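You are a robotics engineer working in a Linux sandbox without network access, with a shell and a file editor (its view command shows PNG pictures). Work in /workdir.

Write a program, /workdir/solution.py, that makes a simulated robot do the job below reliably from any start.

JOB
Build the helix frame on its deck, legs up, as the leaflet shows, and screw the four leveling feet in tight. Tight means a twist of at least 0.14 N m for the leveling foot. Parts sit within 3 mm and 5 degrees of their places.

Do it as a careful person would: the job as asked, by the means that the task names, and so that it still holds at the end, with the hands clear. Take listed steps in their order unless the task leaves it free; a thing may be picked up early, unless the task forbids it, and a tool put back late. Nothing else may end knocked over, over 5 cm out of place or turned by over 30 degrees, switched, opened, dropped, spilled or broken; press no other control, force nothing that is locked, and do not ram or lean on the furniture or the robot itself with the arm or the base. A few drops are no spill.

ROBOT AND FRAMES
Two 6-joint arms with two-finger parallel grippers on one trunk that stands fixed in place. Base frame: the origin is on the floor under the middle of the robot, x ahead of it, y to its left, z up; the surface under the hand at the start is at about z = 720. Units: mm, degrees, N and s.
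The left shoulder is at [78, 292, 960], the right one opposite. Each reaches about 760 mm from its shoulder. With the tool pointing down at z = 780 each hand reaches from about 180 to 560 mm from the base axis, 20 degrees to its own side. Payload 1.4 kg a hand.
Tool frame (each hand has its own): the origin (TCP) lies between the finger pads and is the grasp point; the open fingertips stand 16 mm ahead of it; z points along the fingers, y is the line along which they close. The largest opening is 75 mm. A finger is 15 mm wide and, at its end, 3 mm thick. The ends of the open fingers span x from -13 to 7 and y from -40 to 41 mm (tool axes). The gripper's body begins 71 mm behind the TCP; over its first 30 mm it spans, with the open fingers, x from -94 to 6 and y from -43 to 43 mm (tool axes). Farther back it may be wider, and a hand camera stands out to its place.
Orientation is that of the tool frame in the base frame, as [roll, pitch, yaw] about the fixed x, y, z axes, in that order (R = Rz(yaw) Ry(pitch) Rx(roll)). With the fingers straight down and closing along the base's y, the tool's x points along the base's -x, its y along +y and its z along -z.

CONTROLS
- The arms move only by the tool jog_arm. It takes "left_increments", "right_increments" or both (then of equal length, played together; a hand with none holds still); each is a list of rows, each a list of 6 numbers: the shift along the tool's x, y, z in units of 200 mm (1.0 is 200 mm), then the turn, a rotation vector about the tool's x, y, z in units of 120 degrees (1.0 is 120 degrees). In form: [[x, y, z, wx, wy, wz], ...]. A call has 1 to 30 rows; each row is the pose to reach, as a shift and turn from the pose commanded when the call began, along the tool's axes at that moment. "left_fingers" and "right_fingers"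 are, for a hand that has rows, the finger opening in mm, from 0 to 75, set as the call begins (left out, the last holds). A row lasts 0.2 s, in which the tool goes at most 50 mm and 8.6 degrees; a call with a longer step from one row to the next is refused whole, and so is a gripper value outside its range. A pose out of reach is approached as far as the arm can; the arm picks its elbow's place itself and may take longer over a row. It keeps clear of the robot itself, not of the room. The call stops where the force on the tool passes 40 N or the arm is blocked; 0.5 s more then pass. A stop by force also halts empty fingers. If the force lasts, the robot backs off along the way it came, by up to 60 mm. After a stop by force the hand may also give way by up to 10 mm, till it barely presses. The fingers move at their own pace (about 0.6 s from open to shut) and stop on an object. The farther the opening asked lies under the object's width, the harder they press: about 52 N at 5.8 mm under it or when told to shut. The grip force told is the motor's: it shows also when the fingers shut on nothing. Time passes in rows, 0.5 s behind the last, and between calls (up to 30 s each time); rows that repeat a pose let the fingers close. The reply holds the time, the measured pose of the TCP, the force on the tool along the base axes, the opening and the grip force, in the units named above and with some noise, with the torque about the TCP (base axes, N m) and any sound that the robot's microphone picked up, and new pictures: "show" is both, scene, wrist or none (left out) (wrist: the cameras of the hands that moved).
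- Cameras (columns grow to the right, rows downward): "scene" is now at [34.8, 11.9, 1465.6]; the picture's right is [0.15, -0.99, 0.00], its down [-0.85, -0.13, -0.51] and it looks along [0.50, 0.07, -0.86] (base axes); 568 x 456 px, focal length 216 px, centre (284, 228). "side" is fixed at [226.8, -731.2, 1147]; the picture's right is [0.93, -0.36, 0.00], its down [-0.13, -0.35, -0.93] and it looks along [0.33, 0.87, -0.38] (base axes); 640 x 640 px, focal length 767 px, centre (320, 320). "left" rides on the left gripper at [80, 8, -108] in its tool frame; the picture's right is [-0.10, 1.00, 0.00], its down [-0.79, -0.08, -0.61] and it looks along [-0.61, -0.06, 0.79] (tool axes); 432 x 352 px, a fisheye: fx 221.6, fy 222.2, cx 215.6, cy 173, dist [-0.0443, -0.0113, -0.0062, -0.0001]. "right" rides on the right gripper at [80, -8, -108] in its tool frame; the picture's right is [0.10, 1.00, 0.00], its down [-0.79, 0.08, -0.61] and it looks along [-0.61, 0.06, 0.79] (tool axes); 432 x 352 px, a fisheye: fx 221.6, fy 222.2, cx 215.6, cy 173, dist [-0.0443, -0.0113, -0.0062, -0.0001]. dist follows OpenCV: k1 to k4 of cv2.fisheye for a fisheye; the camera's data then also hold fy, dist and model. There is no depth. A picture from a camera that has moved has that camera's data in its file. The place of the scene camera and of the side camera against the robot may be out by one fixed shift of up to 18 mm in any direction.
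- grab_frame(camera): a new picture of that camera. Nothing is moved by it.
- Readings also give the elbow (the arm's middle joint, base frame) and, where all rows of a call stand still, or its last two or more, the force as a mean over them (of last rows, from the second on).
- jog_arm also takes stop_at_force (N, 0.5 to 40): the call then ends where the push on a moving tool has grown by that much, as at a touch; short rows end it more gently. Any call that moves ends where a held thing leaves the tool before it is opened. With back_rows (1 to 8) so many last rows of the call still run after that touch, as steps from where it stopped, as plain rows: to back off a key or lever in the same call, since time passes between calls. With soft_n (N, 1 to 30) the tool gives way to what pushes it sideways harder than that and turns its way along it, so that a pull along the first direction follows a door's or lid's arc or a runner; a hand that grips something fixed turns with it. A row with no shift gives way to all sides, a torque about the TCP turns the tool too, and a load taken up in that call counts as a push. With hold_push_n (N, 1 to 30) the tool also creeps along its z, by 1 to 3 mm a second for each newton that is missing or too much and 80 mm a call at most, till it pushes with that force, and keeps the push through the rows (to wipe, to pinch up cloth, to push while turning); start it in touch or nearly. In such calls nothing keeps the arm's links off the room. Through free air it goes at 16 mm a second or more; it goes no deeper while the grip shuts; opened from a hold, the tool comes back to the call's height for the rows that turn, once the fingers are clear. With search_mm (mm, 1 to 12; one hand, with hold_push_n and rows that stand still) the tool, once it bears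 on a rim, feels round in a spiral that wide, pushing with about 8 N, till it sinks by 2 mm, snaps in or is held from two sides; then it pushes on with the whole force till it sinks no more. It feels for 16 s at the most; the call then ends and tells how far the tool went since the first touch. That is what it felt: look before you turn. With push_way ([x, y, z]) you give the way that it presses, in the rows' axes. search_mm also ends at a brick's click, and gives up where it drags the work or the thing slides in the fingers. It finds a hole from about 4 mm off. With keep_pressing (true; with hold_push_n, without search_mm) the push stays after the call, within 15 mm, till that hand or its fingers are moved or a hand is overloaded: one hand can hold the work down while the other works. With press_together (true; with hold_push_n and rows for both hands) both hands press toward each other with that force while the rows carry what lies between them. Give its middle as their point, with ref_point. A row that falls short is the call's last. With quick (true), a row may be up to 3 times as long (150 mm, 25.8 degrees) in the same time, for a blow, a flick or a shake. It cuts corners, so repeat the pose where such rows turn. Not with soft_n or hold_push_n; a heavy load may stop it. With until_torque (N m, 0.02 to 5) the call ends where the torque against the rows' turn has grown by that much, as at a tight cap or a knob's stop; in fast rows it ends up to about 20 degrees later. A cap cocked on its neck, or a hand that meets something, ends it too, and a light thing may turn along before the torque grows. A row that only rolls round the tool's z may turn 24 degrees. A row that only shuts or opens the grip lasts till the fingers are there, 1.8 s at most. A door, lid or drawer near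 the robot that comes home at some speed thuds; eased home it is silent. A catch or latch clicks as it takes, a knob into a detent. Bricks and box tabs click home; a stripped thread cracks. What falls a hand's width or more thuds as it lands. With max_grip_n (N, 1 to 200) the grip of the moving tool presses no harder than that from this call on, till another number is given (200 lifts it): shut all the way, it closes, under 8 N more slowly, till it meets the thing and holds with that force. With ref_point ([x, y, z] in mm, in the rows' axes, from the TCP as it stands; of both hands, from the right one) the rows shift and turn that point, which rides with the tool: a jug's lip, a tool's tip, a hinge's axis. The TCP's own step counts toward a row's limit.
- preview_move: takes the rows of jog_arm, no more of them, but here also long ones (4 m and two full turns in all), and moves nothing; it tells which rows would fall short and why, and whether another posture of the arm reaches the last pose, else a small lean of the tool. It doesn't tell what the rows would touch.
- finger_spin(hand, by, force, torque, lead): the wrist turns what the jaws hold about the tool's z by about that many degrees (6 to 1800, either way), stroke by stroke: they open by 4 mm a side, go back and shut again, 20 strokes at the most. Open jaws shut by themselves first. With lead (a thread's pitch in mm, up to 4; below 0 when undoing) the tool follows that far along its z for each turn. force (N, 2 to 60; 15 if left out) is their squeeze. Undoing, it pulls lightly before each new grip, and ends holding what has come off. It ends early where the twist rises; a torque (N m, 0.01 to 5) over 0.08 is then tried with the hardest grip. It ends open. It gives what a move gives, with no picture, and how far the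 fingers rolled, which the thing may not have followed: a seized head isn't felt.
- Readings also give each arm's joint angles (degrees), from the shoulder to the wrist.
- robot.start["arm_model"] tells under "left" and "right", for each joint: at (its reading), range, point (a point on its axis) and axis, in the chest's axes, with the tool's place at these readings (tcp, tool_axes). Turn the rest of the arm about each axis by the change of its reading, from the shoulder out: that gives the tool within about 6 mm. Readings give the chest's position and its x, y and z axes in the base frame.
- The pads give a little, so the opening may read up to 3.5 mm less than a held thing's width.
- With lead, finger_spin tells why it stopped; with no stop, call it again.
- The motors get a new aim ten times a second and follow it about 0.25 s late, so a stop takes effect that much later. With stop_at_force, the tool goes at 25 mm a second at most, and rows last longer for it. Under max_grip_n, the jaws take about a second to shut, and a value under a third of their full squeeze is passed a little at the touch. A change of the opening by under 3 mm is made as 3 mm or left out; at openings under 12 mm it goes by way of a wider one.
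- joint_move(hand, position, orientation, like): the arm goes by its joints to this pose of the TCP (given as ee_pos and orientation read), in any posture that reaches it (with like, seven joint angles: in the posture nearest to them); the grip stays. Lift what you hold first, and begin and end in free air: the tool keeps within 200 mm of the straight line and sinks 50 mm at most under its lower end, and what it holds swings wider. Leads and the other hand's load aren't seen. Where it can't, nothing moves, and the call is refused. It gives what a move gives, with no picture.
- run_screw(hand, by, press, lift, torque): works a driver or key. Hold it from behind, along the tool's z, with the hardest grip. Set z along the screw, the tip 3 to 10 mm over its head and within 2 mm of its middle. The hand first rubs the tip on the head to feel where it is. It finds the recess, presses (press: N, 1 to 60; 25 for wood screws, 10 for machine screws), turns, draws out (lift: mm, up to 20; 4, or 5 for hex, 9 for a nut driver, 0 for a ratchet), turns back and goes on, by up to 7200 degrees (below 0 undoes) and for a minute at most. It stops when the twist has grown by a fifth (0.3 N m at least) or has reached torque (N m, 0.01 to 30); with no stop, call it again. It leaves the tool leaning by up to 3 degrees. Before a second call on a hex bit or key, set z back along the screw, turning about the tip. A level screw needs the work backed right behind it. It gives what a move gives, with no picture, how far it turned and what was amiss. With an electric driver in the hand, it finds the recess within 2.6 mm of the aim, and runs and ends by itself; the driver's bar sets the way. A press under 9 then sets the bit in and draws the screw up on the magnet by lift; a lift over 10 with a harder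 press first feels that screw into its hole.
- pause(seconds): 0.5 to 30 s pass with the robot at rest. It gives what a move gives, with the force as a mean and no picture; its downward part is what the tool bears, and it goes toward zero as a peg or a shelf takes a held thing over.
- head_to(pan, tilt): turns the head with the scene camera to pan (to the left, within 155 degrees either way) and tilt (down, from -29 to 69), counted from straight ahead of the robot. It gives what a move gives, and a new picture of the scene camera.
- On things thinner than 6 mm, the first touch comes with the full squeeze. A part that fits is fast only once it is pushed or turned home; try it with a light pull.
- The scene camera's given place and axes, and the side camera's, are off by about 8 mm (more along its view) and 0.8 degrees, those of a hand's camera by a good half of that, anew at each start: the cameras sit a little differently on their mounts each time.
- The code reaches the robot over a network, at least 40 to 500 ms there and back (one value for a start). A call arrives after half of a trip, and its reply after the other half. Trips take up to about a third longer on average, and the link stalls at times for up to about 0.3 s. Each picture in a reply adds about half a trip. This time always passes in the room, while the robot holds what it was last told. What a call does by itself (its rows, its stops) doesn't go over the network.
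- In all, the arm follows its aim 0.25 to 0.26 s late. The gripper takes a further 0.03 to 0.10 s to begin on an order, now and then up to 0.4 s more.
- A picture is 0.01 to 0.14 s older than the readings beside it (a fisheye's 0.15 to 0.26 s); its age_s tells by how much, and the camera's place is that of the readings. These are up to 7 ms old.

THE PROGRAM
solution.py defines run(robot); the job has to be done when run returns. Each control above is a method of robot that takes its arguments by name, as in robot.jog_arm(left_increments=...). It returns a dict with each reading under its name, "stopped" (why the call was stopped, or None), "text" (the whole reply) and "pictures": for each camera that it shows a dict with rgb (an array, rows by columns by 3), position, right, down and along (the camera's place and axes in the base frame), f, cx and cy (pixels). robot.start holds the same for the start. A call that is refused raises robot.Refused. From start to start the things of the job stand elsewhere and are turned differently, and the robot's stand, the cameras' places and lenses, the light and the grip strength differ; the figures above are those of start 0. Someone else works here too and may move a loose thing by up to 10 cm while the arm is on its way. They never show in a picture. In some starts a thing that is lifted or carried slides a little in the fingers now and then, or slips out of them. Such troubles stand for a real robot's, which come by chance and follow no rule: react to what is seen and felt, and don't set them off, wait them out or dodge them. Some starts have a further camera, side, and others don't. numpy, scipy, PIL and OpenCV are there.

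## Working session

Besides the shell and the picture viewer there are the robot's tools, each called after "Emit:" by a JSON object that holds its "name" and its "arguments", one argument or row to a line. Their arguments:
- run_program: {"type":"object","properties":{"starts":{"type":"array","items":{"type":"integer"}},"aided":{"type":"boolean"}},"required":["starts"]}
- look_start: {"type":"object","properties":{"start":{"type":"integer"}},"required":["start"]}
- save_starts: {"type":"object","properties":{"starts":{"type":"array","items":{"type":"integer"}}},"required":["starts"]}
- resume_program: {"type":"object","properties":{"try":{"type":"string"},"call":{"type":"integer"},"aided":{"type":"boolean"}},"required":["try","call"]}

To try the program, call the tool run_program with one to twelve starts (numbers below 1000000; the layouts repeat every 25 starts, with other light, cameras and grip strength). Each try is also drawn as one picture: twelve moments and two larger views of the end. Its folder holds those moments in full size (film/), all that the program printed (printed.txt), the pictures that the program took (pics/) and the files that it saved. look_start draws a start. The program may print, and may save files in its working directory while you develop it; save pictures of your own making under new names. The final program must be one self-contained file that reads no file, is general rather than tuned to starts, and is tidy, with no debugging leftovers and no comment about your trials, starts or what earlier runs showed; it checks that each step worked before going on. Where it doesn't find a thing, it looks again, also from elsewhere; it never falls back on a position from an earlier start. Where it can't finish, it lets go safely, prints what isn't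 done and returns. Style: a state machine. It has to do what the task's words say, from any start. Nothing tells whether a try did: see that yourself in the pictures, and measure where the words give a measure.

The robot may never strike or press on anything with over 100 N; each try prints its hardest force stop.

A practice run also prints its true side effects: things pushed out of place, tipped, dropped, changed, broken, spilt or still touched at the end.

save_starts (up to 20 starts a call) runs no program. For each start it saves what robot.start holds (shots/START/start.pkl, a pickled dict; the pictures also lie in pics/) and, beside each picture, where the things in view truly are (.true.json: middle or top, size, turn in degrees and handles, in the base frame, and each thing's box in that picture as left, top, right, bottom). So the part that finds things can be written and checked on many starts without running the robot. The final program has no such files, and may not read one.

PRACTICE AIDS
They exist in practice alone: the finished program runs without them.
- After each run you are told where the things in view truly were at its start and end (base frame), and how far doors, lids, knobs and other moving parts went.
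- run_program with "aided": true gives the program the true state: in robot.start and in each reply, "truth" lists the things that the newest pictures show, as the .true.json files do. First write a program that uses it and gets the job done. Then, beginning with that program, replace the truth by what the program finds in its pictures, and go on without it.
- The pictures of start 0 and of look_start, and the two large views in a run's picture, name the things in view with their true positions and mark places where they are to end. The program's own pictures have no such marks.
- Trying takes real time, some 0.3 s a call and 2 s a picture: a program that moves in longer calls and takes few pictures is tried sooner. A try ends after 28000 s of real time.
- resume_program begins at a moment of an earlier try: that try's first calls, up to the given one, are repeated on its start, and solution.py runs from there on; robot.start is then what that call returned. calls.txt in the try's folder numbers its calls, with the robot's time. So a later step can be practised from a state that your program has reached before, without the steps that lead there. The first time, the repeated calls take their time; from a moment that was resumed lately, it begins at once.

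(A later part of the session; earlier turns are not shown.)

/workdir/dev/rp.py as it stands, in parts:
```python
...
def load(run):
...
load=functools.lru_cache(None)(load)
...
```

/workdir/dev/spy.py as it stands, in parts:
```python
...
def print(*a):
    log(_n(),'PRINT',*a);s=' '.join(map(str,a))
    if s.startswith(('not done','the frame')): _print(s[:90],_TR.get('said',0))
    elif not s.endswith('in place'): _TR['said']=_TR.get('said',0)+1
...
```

```bash
cd /workdir/dev && cat src/30_view.py src/20_shape.py
```

```text
# ---------------------------------------------------------------- pictures

class View:
    """One picture with its lens and the camera pose that came with it."""

    def __init__(self, picture):
        self.rgb = np.asarray(picture["rgb"])
        self.image = cv2.GaussianBlur(self.rgb.astype(np.float32), (0, 0), 0.6)
        self.focal = np.array([picture["f"], picture.get("fy", picture["f"])], float)
        self.centre = np.array([picture["cx"], picture["cy"]], float)
        self.dist = picture.get("dist")
        axes = np.array([picture["right"], picture["down"], picture["along"]], float).T
        self.given = rigid(square_up(axes), picture["position"])
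        self.pose = self.given
        self.inside = np.zeros(self.rgb.shape[:2], bool)
        self.inside[3:-3, 3:-3] = True
        if self.dist is not None:
            rows, columns = np.indices(self.inside.shape)
            self.inside &= np.hypot(columns - self.centre[0], rows - self.centre[1]) < 0.95 * self.focal[0]
        self.usable = self.open = self.inside & ~self._robot()

    def _robot(self):
        """The robot's large black parts, and the black corners of a fisheye picture."""
        top = self.image.max(2)
        chroma = top - self.image.min(2)
        white = np.percentile(top, 90)
        dark = ((top < 0.42 * white) & (chroma < 0.3 * top + 4)).astype(np.uint8)
        dark = cv2.morphologyEx(dark, cv2.MORPH_OPEN, np.ones((2, 2), np.uint8))
        _, labels, stats, _ = cv2.connectedComponentsWithStats(dark)
        large = stats[:, cv2.CC_STAT_AREA] > 2500
        large[0] = False
        return cv2.dilate(large[labels].astype(np.uint8), np.ones((7, 7), np.uint8)) > 0

    def _bend(self, angle):
        t = angle * angle
        k = self.dist
        return angle * (1 + t * (k[0] + t * (k[1] + t * (k[2] + t * k[3]))))

    def project(self, points):
        """Pixels of points given in the camera's frame."""
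        xy, z = points[..., :2], points[..., 2:]
        if self.dist is None:
            return xy / np.maximum(z, 1.0) * self.focal + self.centre
        radius = np.linalg.norm(xy, axis=-1, keepdims=True) + 1e-9
        angle = np.arctan2(radius, z)
        bent = self._bend(np.minimum(angle, 1.3)) + np.maximum(angle - 1.3, 0)
        return xy * bent / radius * self.focal + self.centre

    def rays(self, pixels):
        """Unit directions of pixels, in the camera's frame."""
        xy = (np.asarray(pixels, float) - self.centre) / self.focal
        radius = np.linalg.norm(xy, axis=-1, keepdims=True) + 1e-9
        angle = np.arctan(radius)
        if self.dist is not None:
            grid = np.linspace(0, 1.3, 400)
            angle = np.interp(radius, self._bend(grid), grid)
        return np.concatenate([xy / radius * np.sin(angle), np.cos(angle)], -1)

    def pixels(self, points):
        """Pixels of points given in the base frame."""
        return self.project(carry(inv(self.pose), points))

    def on_level(self, pixels, z):
        """Where the rays of these pixels meet the level z."""
        ray = self.rays(pixels) @ self.pose[:3, :3].T
        eye = self.pose[:3, 3]
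        return eye + ray * (z - eye[2]) / np.minimum(ray[..., 2:], -1e-3)

    def sample(self, pixels, image=None):
        image = self.image if image is None else image
        flat = np.asarray(pixels, np.float32).reshape(-1, 2)
        padded = np.zeros((-(-max(len(flat), 1) // 512) * 512, 2), np.float32)
        padded[:len(flat)] = flat
        out = cv2.remap(image, padded.reshape(-1, 512, 2), None, cv2.INTER_LINEAR, borderMode=cv2.BORDER_REPLICATE)
        return out.reshape(-1, *image.shape[2:])[:len(flat)].reshape(*np.shape(pixels)[:-1], *image.shape[2:])

    def clear(self, pixels, mask=None):
        mask = self.usable if mask is None else mask
        p = np.rint(pixels).astype(int)
        inside = (p >= 0).all(-1) & (p[..., 0] < mask.shape[1]) & (p[..., 1] < mask.shape[0])
        return inside & mask[p[..., 1].clip(0, mask.shape[0] - 1), p[..., 0].clip(0, mask.shape[1] - 1)]


# ---------------------------------------------------------------- fitting shapes to edges

class Trace:
    """The edge points of one shape that a view shows, and where the picture has them."""

    def __init__(self, view, bodies, index):
        shape, pose = bodies[index][:2]
        self.view, self.index, self.pose = view, index, pose
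        self.weight = bodies[index][2]
        eye = inv(pose)[:3, 3]
        sight = eye - shape.points
        sight /= np.linalg.norm(sight, axis=1)[:, None]
        face, flank = (sight * shape.face).sum(1), (sight * shape.flank).sum(1)
        pixels = view.project(carry(pose, shape.points))
        self.mask = view.inside if shape.black else view.usable
        pick = np.flatnonzero(((face > 0.1) | (flank > 0.1) & ~shape.flat) & view.clear(pixels, self.mask))
        for other, other_pose, _ in bodies:
            if len(pick) and not shape.black:
                into = inv(other_pose) @ pose
                pick = pick[~other.hides(carry(into, eye), carry(into, shape.points[pick]))]
        points = shape.points[pick]
        tangent = view.project(carry(pose, points + shape.along[pick])) - pixels[pick]
        scale = np.linalg.norm(tangent, axis=1) + 1e-9
        tangent /= scale[:, None]
        normal = tangent[:, ::-1] * (1, -1)
        outward = ((view.project(carry(pose, points + shape.flank[pick])) - pixels[pick]) * normal).sum(1)
        self.normal = normal * np.where(outward < 0, -1, 1)[:, None]
        self.tangent, self.points, self.pick, self.shape = tangent, points, pick, shape
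        self.signed = shape.signed[pick] & ((face[pick] > 0.1) | shape.black)
        self.tint = shape.tint[pick]
        self.trust = np.where(self.signed, 1.0, 0.5) * np.clip(scale / 0.7, 0.15, 1.0)
        self.start = pixels[pick]

    def scan(self, reach):
        """Edge strength along each point's normal, in steps of half a pixel."""
        steps = np.arange(-2 * reach - 2, 2 * reach + 3) / 2
        line = self.start[:, None] + steps[:, None] * self.normal[:, None]
        profile = sum(self.view.sample(line + side * self.tangent[:, None]) for side in (-1.2, 0, 1.2)) / 3
        drop = (profile[:, :-2] - profile[:, 2:]) / (profile[:, 1:-1].mean(2, keepdims=True) + 25)
        raw = profile[:, :-2] - profile[:, 2:]
        signed = self.signed[:, None]
        self.sharp = np.where(signed, (raw * self.tint[:, None]).sum(2), np.linalg.norm(raw, axis=2))
        self.strength = np.where(signed, (drop * self.tint[:, None]).sum(2), np.linalg.norm(drop, axis=2))
        self.strength = np.maximum(self.strength, 0) * self.view.clear(line[:, 1:-1], self.mask)
        self.steps = steps[1:-1]

    def match(self, reach):
        """Picks the likeliest edge within reach pixels of each point."""
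        self.scan(reach)
        s = self.sharp
        peak = (s[:, 1:-1] >= s[:, :-2]) & (s[:, 1:-1] > s[:, 2:])
        strength = np.minimum(self.strength[:, 1:-1], 0.25) * peak
        best = (strength * np.exp(-0.5 * (self.steps[1:-1] / (0.7 * reach)) ** 2)).argmax(1)
        rows = np.arange(len(s))
        a, b, c = (s[rows, best + i] for i in range(3))
        self.offset = self.steps[best + 1] + 0.25 * (a - c) / np.minimum(a - 2 * b + c, -1e-6)
        self.quality = np.clip((strength[rows, best] - 0.025) / 0.1, 0, 1)
        self.offset[self.quality == 0] = 0

    def sensitivity(self):
        """Pixels that each point moves along its normal as the shape shifts and turns (mm, degrees)."""
        seen = carry(self.pose, self.points)
        slope = np.array([((self.view.project(seen + 0.01 * axis) - self.start) * self.normal).sum(1) / 0.01
                          for axis in np.eye(3)]).T
        return np.hstack([slope, np.radians(np.cross(seen - self.pose[:3, 3], slope))])


class Fit:
    """Fits parameters so that shapes lie on the edges that one or more views show.

    layout(x) gives, for each view, a list of (shape, pose in the camera's frame, weight); a
    shape of weight 0 only hides others. sigma is how far each parameter is likely to be from 0.
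    """

    def __init__(self, views, layout, sigma, start=None):
        self.views, self.layout = views, layout
        self.sigma = np.array(sigma, float)
        self.x = np.zeros(len(sigma)) if start is None else np.array(start, float)
        self.motions = None

    def _trace(self):
        self.traces = [(v, Trace(view, bodies, i))
                       for v, (view, bodies) in enumerate(zip(self.views, self.layout(self.x)))
                       for i, body in enumerate(bodies) if body[2] > 0]

    def _jacobian(self):
        if self.motions is None:
            scenes = [self.layout(self.x + step) for step in np.eye(len(self.x)) * 0.01]
            self.motions = [np.array([gap(t.pose, scene[v][t.index][1]) for scene in scenes]).T / 0.01
                            for v, t in self.traces]
        return np.vstack([t.sensitivity() @ motion for (_, t), motion in zip(self.traces, self.motions)])

    def _joined(self, name):
        return np.concatenate([getattr(t, name) for _, t in self.traces])

    def refine(self, reaches=(6, 4, 3, 2, 2)):
        self.motions = None
        for reach in reaches:
            self._trace()
            for _, trace in self.traces:
                trace.match(reach)
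            jacobian, offset = self._jacobian(), self._joined("offset")
            base = np.concatenate([t.quality * t.trust * t.weight for _, t in self.traces])
            step = np.zeros(len(self.x))
            for width in np.geomspace(0.6 * reach, 0.22 * reach, 5):
                weight = base / (1 + ((offset - jacobian @ step) / width) ** 2) ** 2
                self.normal = jacobian.T @ (jacobian * weight[:, None]) + np.diag(self.sigma ** -2)
                step = np.linalg.solve(self.normal, jacobian.T @ (weight * offset) - self.x / self.sigma ** 2)
            self.x = self.x + step
            rest = np.split(offset - jacobian @ step, np.cumsum([len(t.points) for _, t in self.traces])[:-1])
            for (_, trace), residual in zip(self.traces, rest):
                trace.residual = residual
                trace.good = (abs(residual) < 0.8) & (trace.quality > 0.15)
        self.spread = np.sqrt(np.diag(np.linalg.inv(self.normal)))
        return self

    def support(self, index=None, view=None):
        """The share of the visible edge that was found where it should be, and its amount."""
        chosen = [t for v, t in self.traces if index in (None, t.index) and view in (None, v)]
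        found = sum((t.trust * t.good).sum() for t in chosen)
        return found / (sum(t.trust.sum() for t in chosen) + 1e-6), found

    def search(self, scale=1.0, reach=24, seeds=3, draws=1500):
        """Looks for the best fit within about scale times sigma of the present parameters."""
        self._trace()
        for _, trace in self.traces:
            trace.scan(reach)
        trust = np.concatenate([t.trust * t.weight for _, t in self.traces]).astype(np.float32)
        if len(trust) < 10:
            return self.refine((2,))
        strength = np.minimum(self._joined("strength"), 0.15)
        jacobian = (2 * self._jacobian()).astype(np.float32)
        rng = np.random.default_rng(0)
        few = rng.permutation(len(trust))[:400]
        strength, jacobian, trust = strength[few], jacobian[few], trust[few]
        rows, middle = np.arange(len(few))[:, None], strength.shape[1] // 2
        sigma = self.sigma * scale

        def scores(steps, blur):
            table = ndimage.gaussian_filter1d(ndimage.maximum_filter1d(strength, int(blur) + 1), blur, mode="constant")
            table[:, [0, -1]] = 0
            at = np.rint(jacobian @ steps.T.astype(np.float32) + middle).astype(int).clip(0, 2 * middle)
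            return trust @ table[rows, at] / trust.sum() - 0.0005 * ((steps / sigma) ** 2).sum(1)

        steps = rng.normal(size=(draws, len(sigma))) * sigma
        steps[0] = 0
        for blur in (6.0, 4.0, 3.0, 2.0):
            steps = steps[np.argsort(-scores(steps, blur))[:draws // 25]]
            shape = np.linalg.inv(jacobian.T @ jacobian / (len(few) * blur ** 2) + np.diag(sigma ** -2.0))
            jitter = rng.normal(size=(len(steps) * 24, len(sigma))) @ np.linalg.cholesky(shape).T * 0.6
            steps = np.vstack([steps, np.repeat(steps, 24, axis=0) + jitter])
        starts = []
        for step in steps[np.argsort(-scores(steps, 2.0))]:
            if all(np.std(jacobian @ (step - other)) > 5 for other in starts):
                starts.append(step)
            if len(starts) == seeds:
                break
        origin, results = self.x, []
        for step in starts:
            self.x = origin + step
            share, amount = self.refine((5, 3, 2)).support()
            results.append((share * amount ** 0.5, self.x))
        self.x = max(results, key=lambda result: result[0])[1]
        return self.refine((3, 2, 2))
# ---------------------------------------------------------------- shapes

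ORANGE = (0.8, 0.0, -0.6)  # colour directions in which a top face stands out
LIGHT = (0.45, 0.8, 0.4)


def box(x, y, z):
    return [[min(x), min(y), min(z)], [max(x), max(y), max(z)]]


def corners(block):
    return np.array(list(itertools.product(*np.transpose(block))), float)


def span(middle, size):
    return middle - size / 2, middle + size / 2


def within(points, boxes, margin=0.0):
    if not len(boxes):
        return np.zeros(len(points), bool)
    p = points[:, None]
    return ((p > boxes[:, 0] - margin) & (p < boxes[:, 1] + margin)).all(2).any(1)


class Shape:
    """A body made of boxes less holes, with points spread along its outer edges."""

    black = False

    def __init__(self, boxes, holes=(), step=4.0, tint=LIGHT, keep=None, extras=()):
        self.boxes = np.array(boxes, float).reshape(-1, 2, 3)
        self.blocks = np.array([corners(block) for block in [*boxes, *extras]])
        self.holes = np.array(holes, float).reshape(-1, 2, 3)
        found = [np.zeros((0, 12))]
        for low, high in [*self.boxes, *self.holes]:
            for axis in range(3):
                found += self._edges_along(low, high, axis, step)
        rows = np.unique(np.vstack(found).round(3), axis=0)
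        if keep is not None:
            rows = rows[keep(rows[:, :3], rows[:, 3:6], rows[:, 6:9])]
        self.points, self.along, self.face, self.flank = (rows[:, i:i + 3] for i in (0, 3, 6, 9))
        self.tint = np.broadcast_to(tint(self.points) if callable(tint) else tint, self.points.shape)
        self.signed, self.flat = self.face[:, 2] > 0.5, np.zeros(len(rows), bool)
        self.whole = self
        self.skin = np.vstack([np.linspace(a, b, 2 + int(norm(b - a) / 15)) for block in self.blocks
                               for a, b in itertools.combinations(block, 2) if (a != b).sum() == 1])

    def add_ring(self, radius, tint):
        """Adds the rim of a round mark in the middle of the level z = 0."""
        angles = np.arange(0, 2 * math.pi, 1.6 / radius)
        outward = np.c_[np.cos(angles), np.sin(angles), 0 * angles]
        ring = dict(points=radius * outward, along=np.cross(EZ, outward), face=EZ, flank=outward, tint=tint)
        for name, rows in ring.items():
            setattr(self, name, np.vstack([getattr(self, name), np.broadcast_to(rows, outward.shape)]))
        self.signed, self.flat = np.r_[self.signed, angles >= 0], np.r_[self.flat, angles >= 0]

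    def solid(self, points):
        return within(points, self.boxes) & ~within(points, self.holes)

    def _edges_along(self, low, high, axis, step):
        """Rows of point, direction and the normals of both faces; a top face comes first."""
        a, b = [i for i in (2, 1, 0) if i != axis]
        eye = np.eye(3)
        length = high[axis] - low[axis]
        count = max(1, round(length / step))
        signs = list(itertools.product((1, -1), repeat=2))
        out = []
        for at_a, at_b in itertools.product((low[a], high[a]), (low[b], high[b])):
            p = np.zeros((count, 3))
            p[:, axis] = low[axis] + (np.arange(count) + 0.5) * length / count
            p[:, a], p[:, b] = at_a, at_b
            filled = np.array([self.solid(p + 0.05 * (i * eye[a] + j * eye[b])) for i, j in signs])
            for (i, j), here in zip(signs, filled):
                q = p[here & (filled.sum(0) == 1)]
                out.append(np.hstack([q, np.tile([*eye[axis], *(-i * eye[a]), *(-j * eye[b])], (len(q), 1))]))
        return out

    def hides(self, eye, points):
        """Which points lie behind this body as seen from eye, all in its own frame."""
        ray = points - eye
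        reach = np.linalg.norm(ray, axis=1)
        ray = ray / reach[:, None]
        ray[abs(ray) < 1e-9] = 1e-9

        def crossing(boxes, grow):
            t0 = (boxes[:, 0] - grow - eye) / ray[:, None]
            t1 = (boxes[:, 1] + grow - eye) / ray[:, None]
            return np.minimum(t0, t1).max(2), np.maximum(t0, t1).min(2)

        enter, leave = crossing(self.boxes, -0.1)
        leave = np.minimum(leave, reach[:, None] - 0.5)
        hit = (enter < leave) & (leave > 0)
        if len(self.holes):
            h_in, h_out = crossing(self.holes, 0.1)
            hit &= ~((h_in[:, None] <= enter[..., None]) & (h_out[:, None] >= leave[..., None])).any(2)
        return hit.any(1)


class Outline:
    """Edge points given one by one: each on the rim of a face, with the flank pointing off it."""

    def __init__(self, points, along, face, flank, tint, black=False):
        self.points = np.asarray(points, float)
        self.along, self.face, self.flank, self.tint = (
            np.broadcast_to(np.asarray(a, float), self.points.shape) for a in (along, face, flank, tint))
        self.signed, self.flat = np.ones(len(self.points), bool), np.zeros(len(self.points), bool)
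        self.black = black

    @staticmethod
    def hides(eye, points):
        return np.zeros(len(points), bool)
```

View /tmp/a.png

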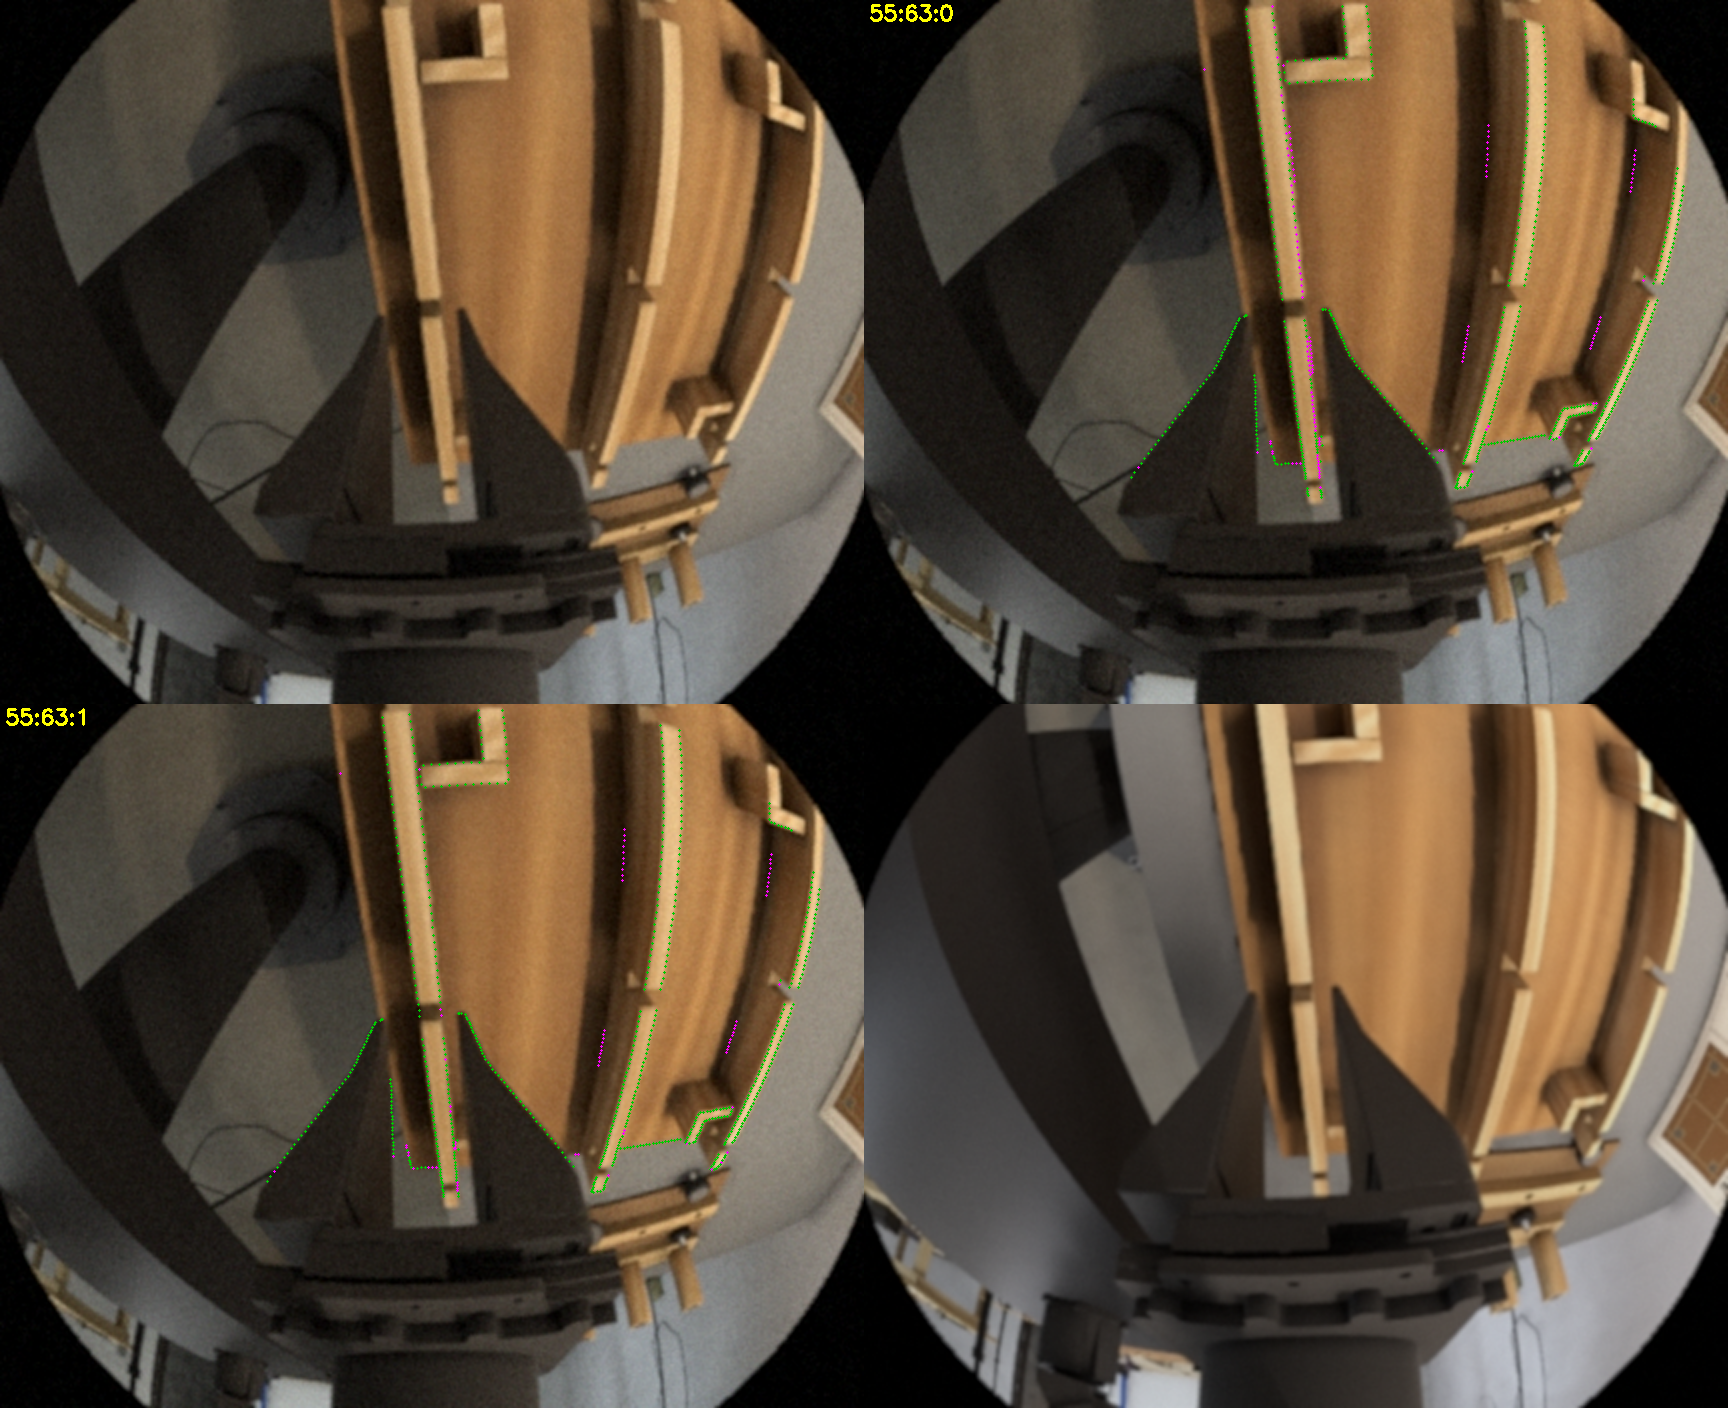

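```bash
cd /workdir/runs; awk '$1>=11 && $1<=30' 016_start52/log.txt | cut -c1-230; cd ../dev; python3 - <<'E'
from rp import *
R,O=load('016_start52')
for n in range(14,30):
    nm,k,r=R[n];print(n,nm,round(r.get('clock',0),1),r.get('right_ee_pos'),r.get('right_opening'),r.get('right_grasp_force'),r.get('right_contact_force'),len(k.get('right_increments',[])),k.get('right_fingers'),[ (t['centre'],t['tilt']) for t in r.get('truth',[]) if t['name']=='long joist' and t['centre'][1]<180])
print(R[27][2]['text'])
E
```

```text
11 look r  W ok 0.92/903 inn [0.6 -1.2 -0.2 0.1 -0.1 -0.3]
11 == draw_deck t=26 
11 == choose t=26 
11 == take t=26 long joist right seat 0 stop 0 passed False score 10.0 grasp [0.3 0.0 -0.9 -30.0 0.0 -10.0]
12 look r   ok 0.97/1164 inn [2.9 -3.3 -3.9 -0.8 -0.1 0.1] | long joist 0.82/114 d[0.1 -0.1 0.0 0.0 0.0 0.0] T est-true [1.3 0.1 0.5] z751 tilt 0/0 vs [100]
13 look r   ok 0.97/1161 inn [-0.0 0.0 0.1 0.0 -0.1 0.0] | long joist 0.80/112 d[-0.2 0.0 0.0 0.0 0.0 -0.0] T est-true [1.1 -0.1 0.5] z751 tilt 0/0
18 PRINT the fingers missed the long joist
18 == choose t=39 
18 == take t=39 long joist right seat 0 stop 0 passed False score 9.6 grasp [0.5 0.0 -0.9 20.0 0.0 -10.0]
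21 look r   ok 0.98/972 inn [-0.7 -0.7 -2.2 -0.1 -0.1 0.1] | long joist 0.84/97 d[-0.5 0.0 -0.0 0.0 0.0 -0.0] T est-true [0.4 -0.0 0.5] z751 tilt 0/0 vs [99]
22 look r   ok 0.94/802 inn [0.9 -1.3 -1.0 -0.3 -0.0 -0.0] | long joist 0.69/67 d[0.1 -0.0 -0.0 -0.0 -0.0 0.0] T est-true [0.7 0.1 0.5] z751 tilt 0/0
25   clasp True 8.3 err [-1.6 -1.1 -3.2 -0.4 0.4 0.1]
26 == bring t=60 
27   ! jog_arm stopped in row 5 (right hand): the held thing left the tool; the commanded pose is now the measured one ['stopped in row 5 (right hand): the held thing left the tool; the commanded pose is now the measured one']
27 PRINT the long joist has slipped out of the fingers
27 == recover t=62 
28 == survey t=64 
14 jog_arm 35.0 [346.6, 167.0, 846.8] 28.3 0.0 [-1.3, -2.5, -0.8] 29 None [([384.0, 153.0, 751.0], 0)]
15 jog_arm 35.8 [346.6, 167.0, 846.8] 28.3 0.0 [-0.6, -1.9, -0.8] 30 None [([384.0, 153.0, 751.0], 0)]
16 jog_arm 37.0 [347.6, 166.4, 845.8] 28.3 0.0 [-0.2, 0.3, -0.3] 3 None [([384.0, 153.0, 751.0], 0)]
17 jog_arm 38.2 [347.6, 166.5, 845.6] 28.3 0.1 [-2.0, -2.3, -0.7] 3 28.0 [([384.0, 153.0, 751.0], 0)]
18 jog_arm 39.1 [349.9, 171.2, 899.2] 28.3 0.1 [-1.8, -2.9, 0.6] 14 None [([384.0, 153.0, 751.0], 0)]
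19 jog_arm 41.2 [394.7, 169.6, 805.2] 28.3 0.0 [4.3, 7.1, 0.4] 5 28.0 [([384.0, 153.0, 751.0], 0)]
20 joint_move 42.1 [394.2, 169.8, 835.0] 28.3 0.1 [2.8, 4.1, -0.5] 0 None [([384.0, 153.0, 751.0], 0)]
21 grab_frame 0 None None None None 0 None [([384.0, 153.0, 751.0], 0)]
22 jog_arm 48.1 [396.5, 169.8, 776.9] 28.3 0.0 [-0.1, -0.9, -1.3] 24 None [([384.0, 153.0, 751.0], 0)]
23 jog_arm 51.6 [396.1, 171.3, 779.4] 28.3 0.0 [1.2, 1.7, -0.6] 14 None [([384.0, 153.0, 751.0], 0)]
24 jog_arm 55.0 [393.7, 169.9, 772.7] 28.3 0.0 [-0.7, -0.3, -0.1] 14 None [([384.0, 153.0, 751.0], 0)]
25 jog_arm 56.4 [394.1, 170.1, 774.8] 8.3 51.4 [-1.8, -1.7, -0.4] 3 0.0 [([384.0, 153.0, 752.0], 0)]
26 jog_arm 59.8 [392.1, 166.0, 836.2] 8.3 51.1 [-0.7, -2.7, 0.0] 14 None [([381.0, 150.0, 813.0], 1)]
27 jog_arm 61.8 [420.7, 57.8, 875.7] 0.0 36.2 [0.4, -1.1, -0.5] 14 None [([409.0, 97.0, 729.0], 80)]
28 jog_arm 64.4 [417.9, 56.1, 920.3] 30.0 0.1 [-0.5, -0.4, -0.8] 10 30.0 [([409.0, 97.0, 729.0], 80)]
29 jog_arm 68.6 [273.3, -401.0, 979.2] 30.0 0.0 [2.2, -1.0, 0.6] 18 None [([409.0, 97.0, 729.0], 80)]
clock: 61.8
left_ee_pos: [263.4, 302.3, 979.5]
left_orientation: [-178.4, -0.3, -177.2]
left_contact_force: [0.1, -0.5, 0.1]
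left_torque: [0.02, -0.01, 0.02]
left_opening: 75.0
left_grasp_force: 0.0
left_joint angles: [-2.1, -5.1, 0.0, 109.6, 75.8, 88.4, 0.7]
left_elbow: [55.7, 299.8, 1222.9]
right_ee_pos: [420.7, 57.8, 875.7]
right_orientation: [175.7, 29.3, 179.3]
right_contact_force: [0.4, -1.1, -0.5]
right_torque: [0.0, 0.01, 0.01]
right_opening: 0.0
right_grasp_force: 36.2
right_joint angles: [47.4, 40.9, 0.0, 74.3, 41.1, 108.3, 43.1]
right_elbow: [189.9, -158.0, 1159.9]
right joints allow a turn about the tool's z of: [70.0, -160.0]
chest position: [-0.1, 0.0, 960.0]
chest axes: [[1.0, 0.0, 0.0], [0.0, 1.0, 0.0], [0.0, 0.0, 1.0]]
head pan, tilt: [-1.4, 64.2]
stopped in row 5 (right hand): the held thing left the tool; the commanded pose is now the measured one
```

View /workdir/runs/016_start52/film.png

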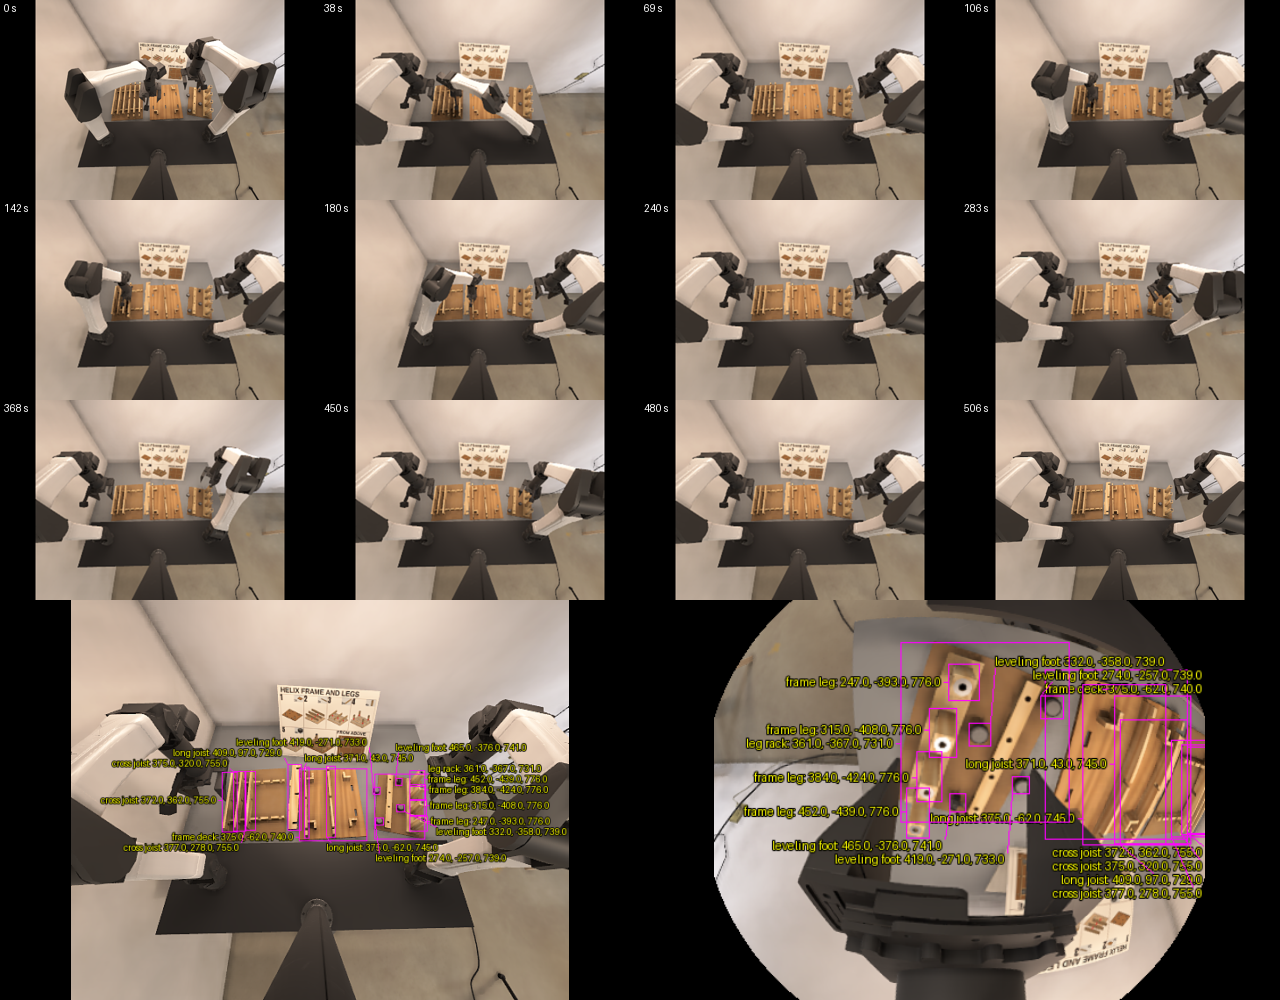

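```bash
cd /workdir/runs; awk '/== choose/&&$1>=200{f=1} f&&$1<=263' 016_start51/log.txt | grep -v "^ *fit_foot [0-9] 0\.[0-6]" | cut -c1-190 | head -120
```

```text
202 == choose t=606 
202 == find_feet t=606 
203 look r  W ok 0.85/1093 inn [-0.7 -0.1 0.3 0.1 -0.2 0.1]
204 look r  W ok 0.78/631 inn [-0.4 -0.7 0.5 -0.2 -0.2 -0.0]
205 look r  W ok 0.81/370 inn [-0.1 -0.1 0.5 -0.1 -0.1 0.1]
206 look r  W ok 0.86/690 inn [1.3 0.9 -0.0 0.0 -0.4 -0.1]
206 == choose t=616 
206 == take t=616 foot right seat None stop None passed False score 5.0 grasp [0.3 0.1 0.9 -2.2 -0.6 -23.0]
207 look r   ok 0.86/620 inn [-2.4 -0.7 1.6 0.4 -0.4 0.1]
207   foot moved [-0.8 -0.4 -0.0 -1.9 -3.6 -0.0] T est-true [-0.4 0.2 0.1] z733 tilt 180/178
208 look r   ok 0.86/459 inn [-1.7 -1.3 -0.9 0.2 -0.1 -0.2]
209   clasp True 5.9 err [-0.2 -1.3 0.7 0.1 -0.0 -0.4]
210 == set_down t=643 
211 look r   ok 0.79/113 inn [2.2 0.1 1.8 0.0 -0.7 -0.1]
214 PRINT the foot is laid down to be taken anew
214 == choose t=659 
214 == find_feet t=659 
215 look r  W ok 0.87/1115 inn [-0.2 0.3 0.4 0.1 -0.3 0.2]
216 look r  W ok 0.81/660 inn [-0.2 0.5 0.7 0.0 -0.1 0.1]
217 look r  W ok 0.82/370 inn [0.0 -0.3 0.7 -0.2 -0.1 0.1]
218 look r  W ok 0.89/711 inn [-0.1 1.0 0.3 0.1 -0.1 -0.0]
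218 == choose t=669 
218 == take t=669 foot right seat None stop None passed False score 5.4 grasp [-0.5 0.1 0.9 3.3 -0.9 -21.6]
219 look r   ok 0.85/431 inn [-0.0 -1.1 0.9 0.2 -0.3 -0.1]
219   foot moved [-0.3 0.5 0.3 -3.4 2.7 -0.0] T est-true [-0.0 1.0 0.3] z733 tilt 180/177
220 look r   ok 0.86/330 inn [0.0 -0.2 0.2 0.1 -0.1 -0.2]
223   clasp True 6.0 err [0.0 1.0 2.5 0.3 -0.2 -0.1]
224 == set_down t=703 
225 look r   ok 0.66/246 inn [0.6 0.4 0.9 0.1 -0.3 -0.1]
228 PRINT the foot is laid down to be taken anew
228 == choose t=717 
228 == find_feet t=717 
229 look r  W ok 0.88/1095 inn [-0.7 0.2 -0.1 0.1 -0.0 -0.1]
230 look r  W ok 0.79/649 inn [-0.2 0.2 0.7 -0.1 -0.1 0.1]
231 look r  W ok 0.80/364 inn [0.1 -0.3 0.6 -0.1 -0.1 0.0]
232 look r  W ok 0.88/675 inn [-0.4 0.9 -0.4 0.0 0.1 -0.0]
232 == choose t=726 
232 == take t=726 foot right seat None stop None passed False score 5.0 grasp [0.3 0.0 0.9 -2.3 0.0 -23.0]
233 look r   ok 0.86/440 inn [0.7 -0.1 0.1 0.1 -0.3 -0.0]
233   foot moved [0.1 1.1 -0.3 -0.1 1.5 -0.0] T est-true [0.5 0.8 -0.1] z733 tilt 180/179
234 look r   ok 0.82/229 inn [-0.2 -0.2 -0.2 0.1 -0.1 0.1]
237   clasp True 6.0 err [-0.9 -1.1 2.1 -0.1 0.2 -0.0]
238 == set_down t=760 
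239 look r  W UNSOUND 1.00/3 inn [0.0 0.0 0.0 0.0 0.0 0.0]
242 PRINT the foot is laid down to be taken anew
242 == choose t=775 
242 == find_feet t=775 
243 look r  W ok 0.85/1105 inn [-0.4 -0.7 0.6 -0.1 -0.2 -0.2]
244 look r  W ok 0.79/628 inn [-0.5 -0.6 0.6 -0.1 -0.1 -0.0]
245 look r  W ok 0.82/367 inn [0.0 0.2 0.6 -0.1 -0.1 0.1]
246 look r  W ok 0.90/687 inn [-0.1 0.7 -0.1 -0.0 -0.0 -0.1]
246 == choose t=788 
246 == take t=788 foot right seat None stop None passed False score 5.4 grasp [0.6 0.2 0.8 -3.9 -1.0 -20.1]
247 look r   ok 0.78/720 inn [1.3 -1.3 0.3 -0.2 -0.2 0.1]
247 == look_again t=805 
248 look r   ok 0.82/1285 inn [-1.0 0.3 -0.7 -0.1 -0.2 -0.3]
249 look r   ok 0.84/1150 inn [-1.3 -0.2 -0.5 -0.1 -0.1 0.5]
249   foot moved [-6.0 13.4 2.9 0.3 -0.2 3.7] T est-true [-206.2 113.6 45.8] z739 tilt 0/95
249 PRINT the foot is hard to see
249 == choose t=812 
249 == take t=812 foot right seat 2 stop 2 passed False score 2.7 grasp [0.9 0.2 -0.3 -10.6 -2.9 1.4]
250 look r   ok 0.81/998 inn [-0.5 0.6 -1.8 -0.1 -0.2 0.0]
250 == look_again t=818 
251 look r   ok 0.82/1339 inn [-0.7 0.2 -0.6 -0.1 0.1 -0.3]
251   foot moved [3.2 -3.6 -0.3 -0.2 -3.6 -5.8] T est-true [-203.2 110.7 45.2] z739 tilt 0/91
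251 PRINT the foot is hard to see
251 == choose t=821 
251 == take t=821 foot right seat 2 stop 2 passed False score -3.2 grasp [0.9 -0.2 -0.3 -10.6 2.9 1.4]
252 look r   ok 0.84/1110 inn [-1.4 0.5 -2.0 0.1 -0.3 -0.1]
252   foot moved [0.5 1.1 1.0 -0.7 -18.6 -3.0] T est-true [-202.5 112.1 44.3] z739 tilt 0/72
252 PRINT the foot lies otherwise than thought
252 == choose t=829 
252 == take t=829 foot right seat 2 stop 2 passed False score 8.9 grasp [0.9 -0.2 -0.3 -10.6 2.9 1.4]
253 look r   ok 0.80/940 inn [-0.6 0.6 -0.6 0.0 -0.0 -0.1]
253 == look_again t=836 
254 look r   ok 0.82/1316 inn [0.1 -0.3 -0.7 -0.2 -0.2 -0.2]
255 look r   ok 0.86/1188 inn [-0.8 0.9 -0.4 -0.2 -0.2 0.2]
255   foot moved [-1.0 1.4 -0.3 -1.8 -2.2 5.0] T est-true [-203.4 112.8 43.7] z739 tilt 0/70
255 PRINT the foot is hard to see
255 == choose t=842 
255 == take t=842 foot right seat 3 stop 3 passed False score 5.9 grasp [0.8 0.2 -0.5 -9.9 -2.7 4.2]
256 look r   ok 0.80/1077 inn [-0.0 0.3 -0.5 -0.1 -0.2 0.0]
256 == look_again t=849 
257 look r   ok 0.83/1340 inn [-0.2 -0.0 -0.8 -0.0 -0.0 -0.3]
258 look r   ok 0.85/1189 inn [-1.0 0.5 -0.3 -0.0 -0.0 0.1]
258   foot moved [-2.0 2.4 -0.6 0.3 22.9 -1.4] T est-true [-205.8 115.2 45.5] z739 tilt 0/93
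258 PRINT the foot is hard to see
258 == choose t=855 
258 == take t=855 foot left seat 3 stop 3 passed False score -0.4 grasp [0.7 -0.7 0.0 -7.8 7.8 -1.5]
260 look l   ok 0.85/614 inn [0.0 -0.6 -1.1 0.2 -0.6 -0.1]
260 == look_again t=866 
261 look l   ok 0.90/871 inn [-0.6 -1.5 -3.2 0.4 -0.2 -0.0]
262 look l   ok 0.87/725 inn [-1.7 -1.8 -0.7 0.3 -0.4 -0.1]
262 PRINT the foot is not where it was
262 == survey t=873 
```

```bash
cd /workdir/dev; wc -l src/*.py; ls /workdir/runs | tail -20
```

```text
   121 src/10_geom.py
   112 src/20_shape.py
   136 src/25_parts.py
   247 src/30_view.py
    77 src/40_kin.py
   226 src/50_world.py
    70 src/55_survey.py
   138 src/60_arm.py
    31 src/62_relief.py
   136 src/63_feet.py
   321 src/65_plan.py
    45 src/70_screw.py
   633 src/90_job.py
  2293 total
012_start18
012_start6
013_start0
013_start11
013_start6
014_start11
014_start6
015_start11
016_start51
016_start52
016_start53
016_start54
016_start55
016_start57
016_start58
016_start60
016_start67
016_start70
016_start72
016_start75
```

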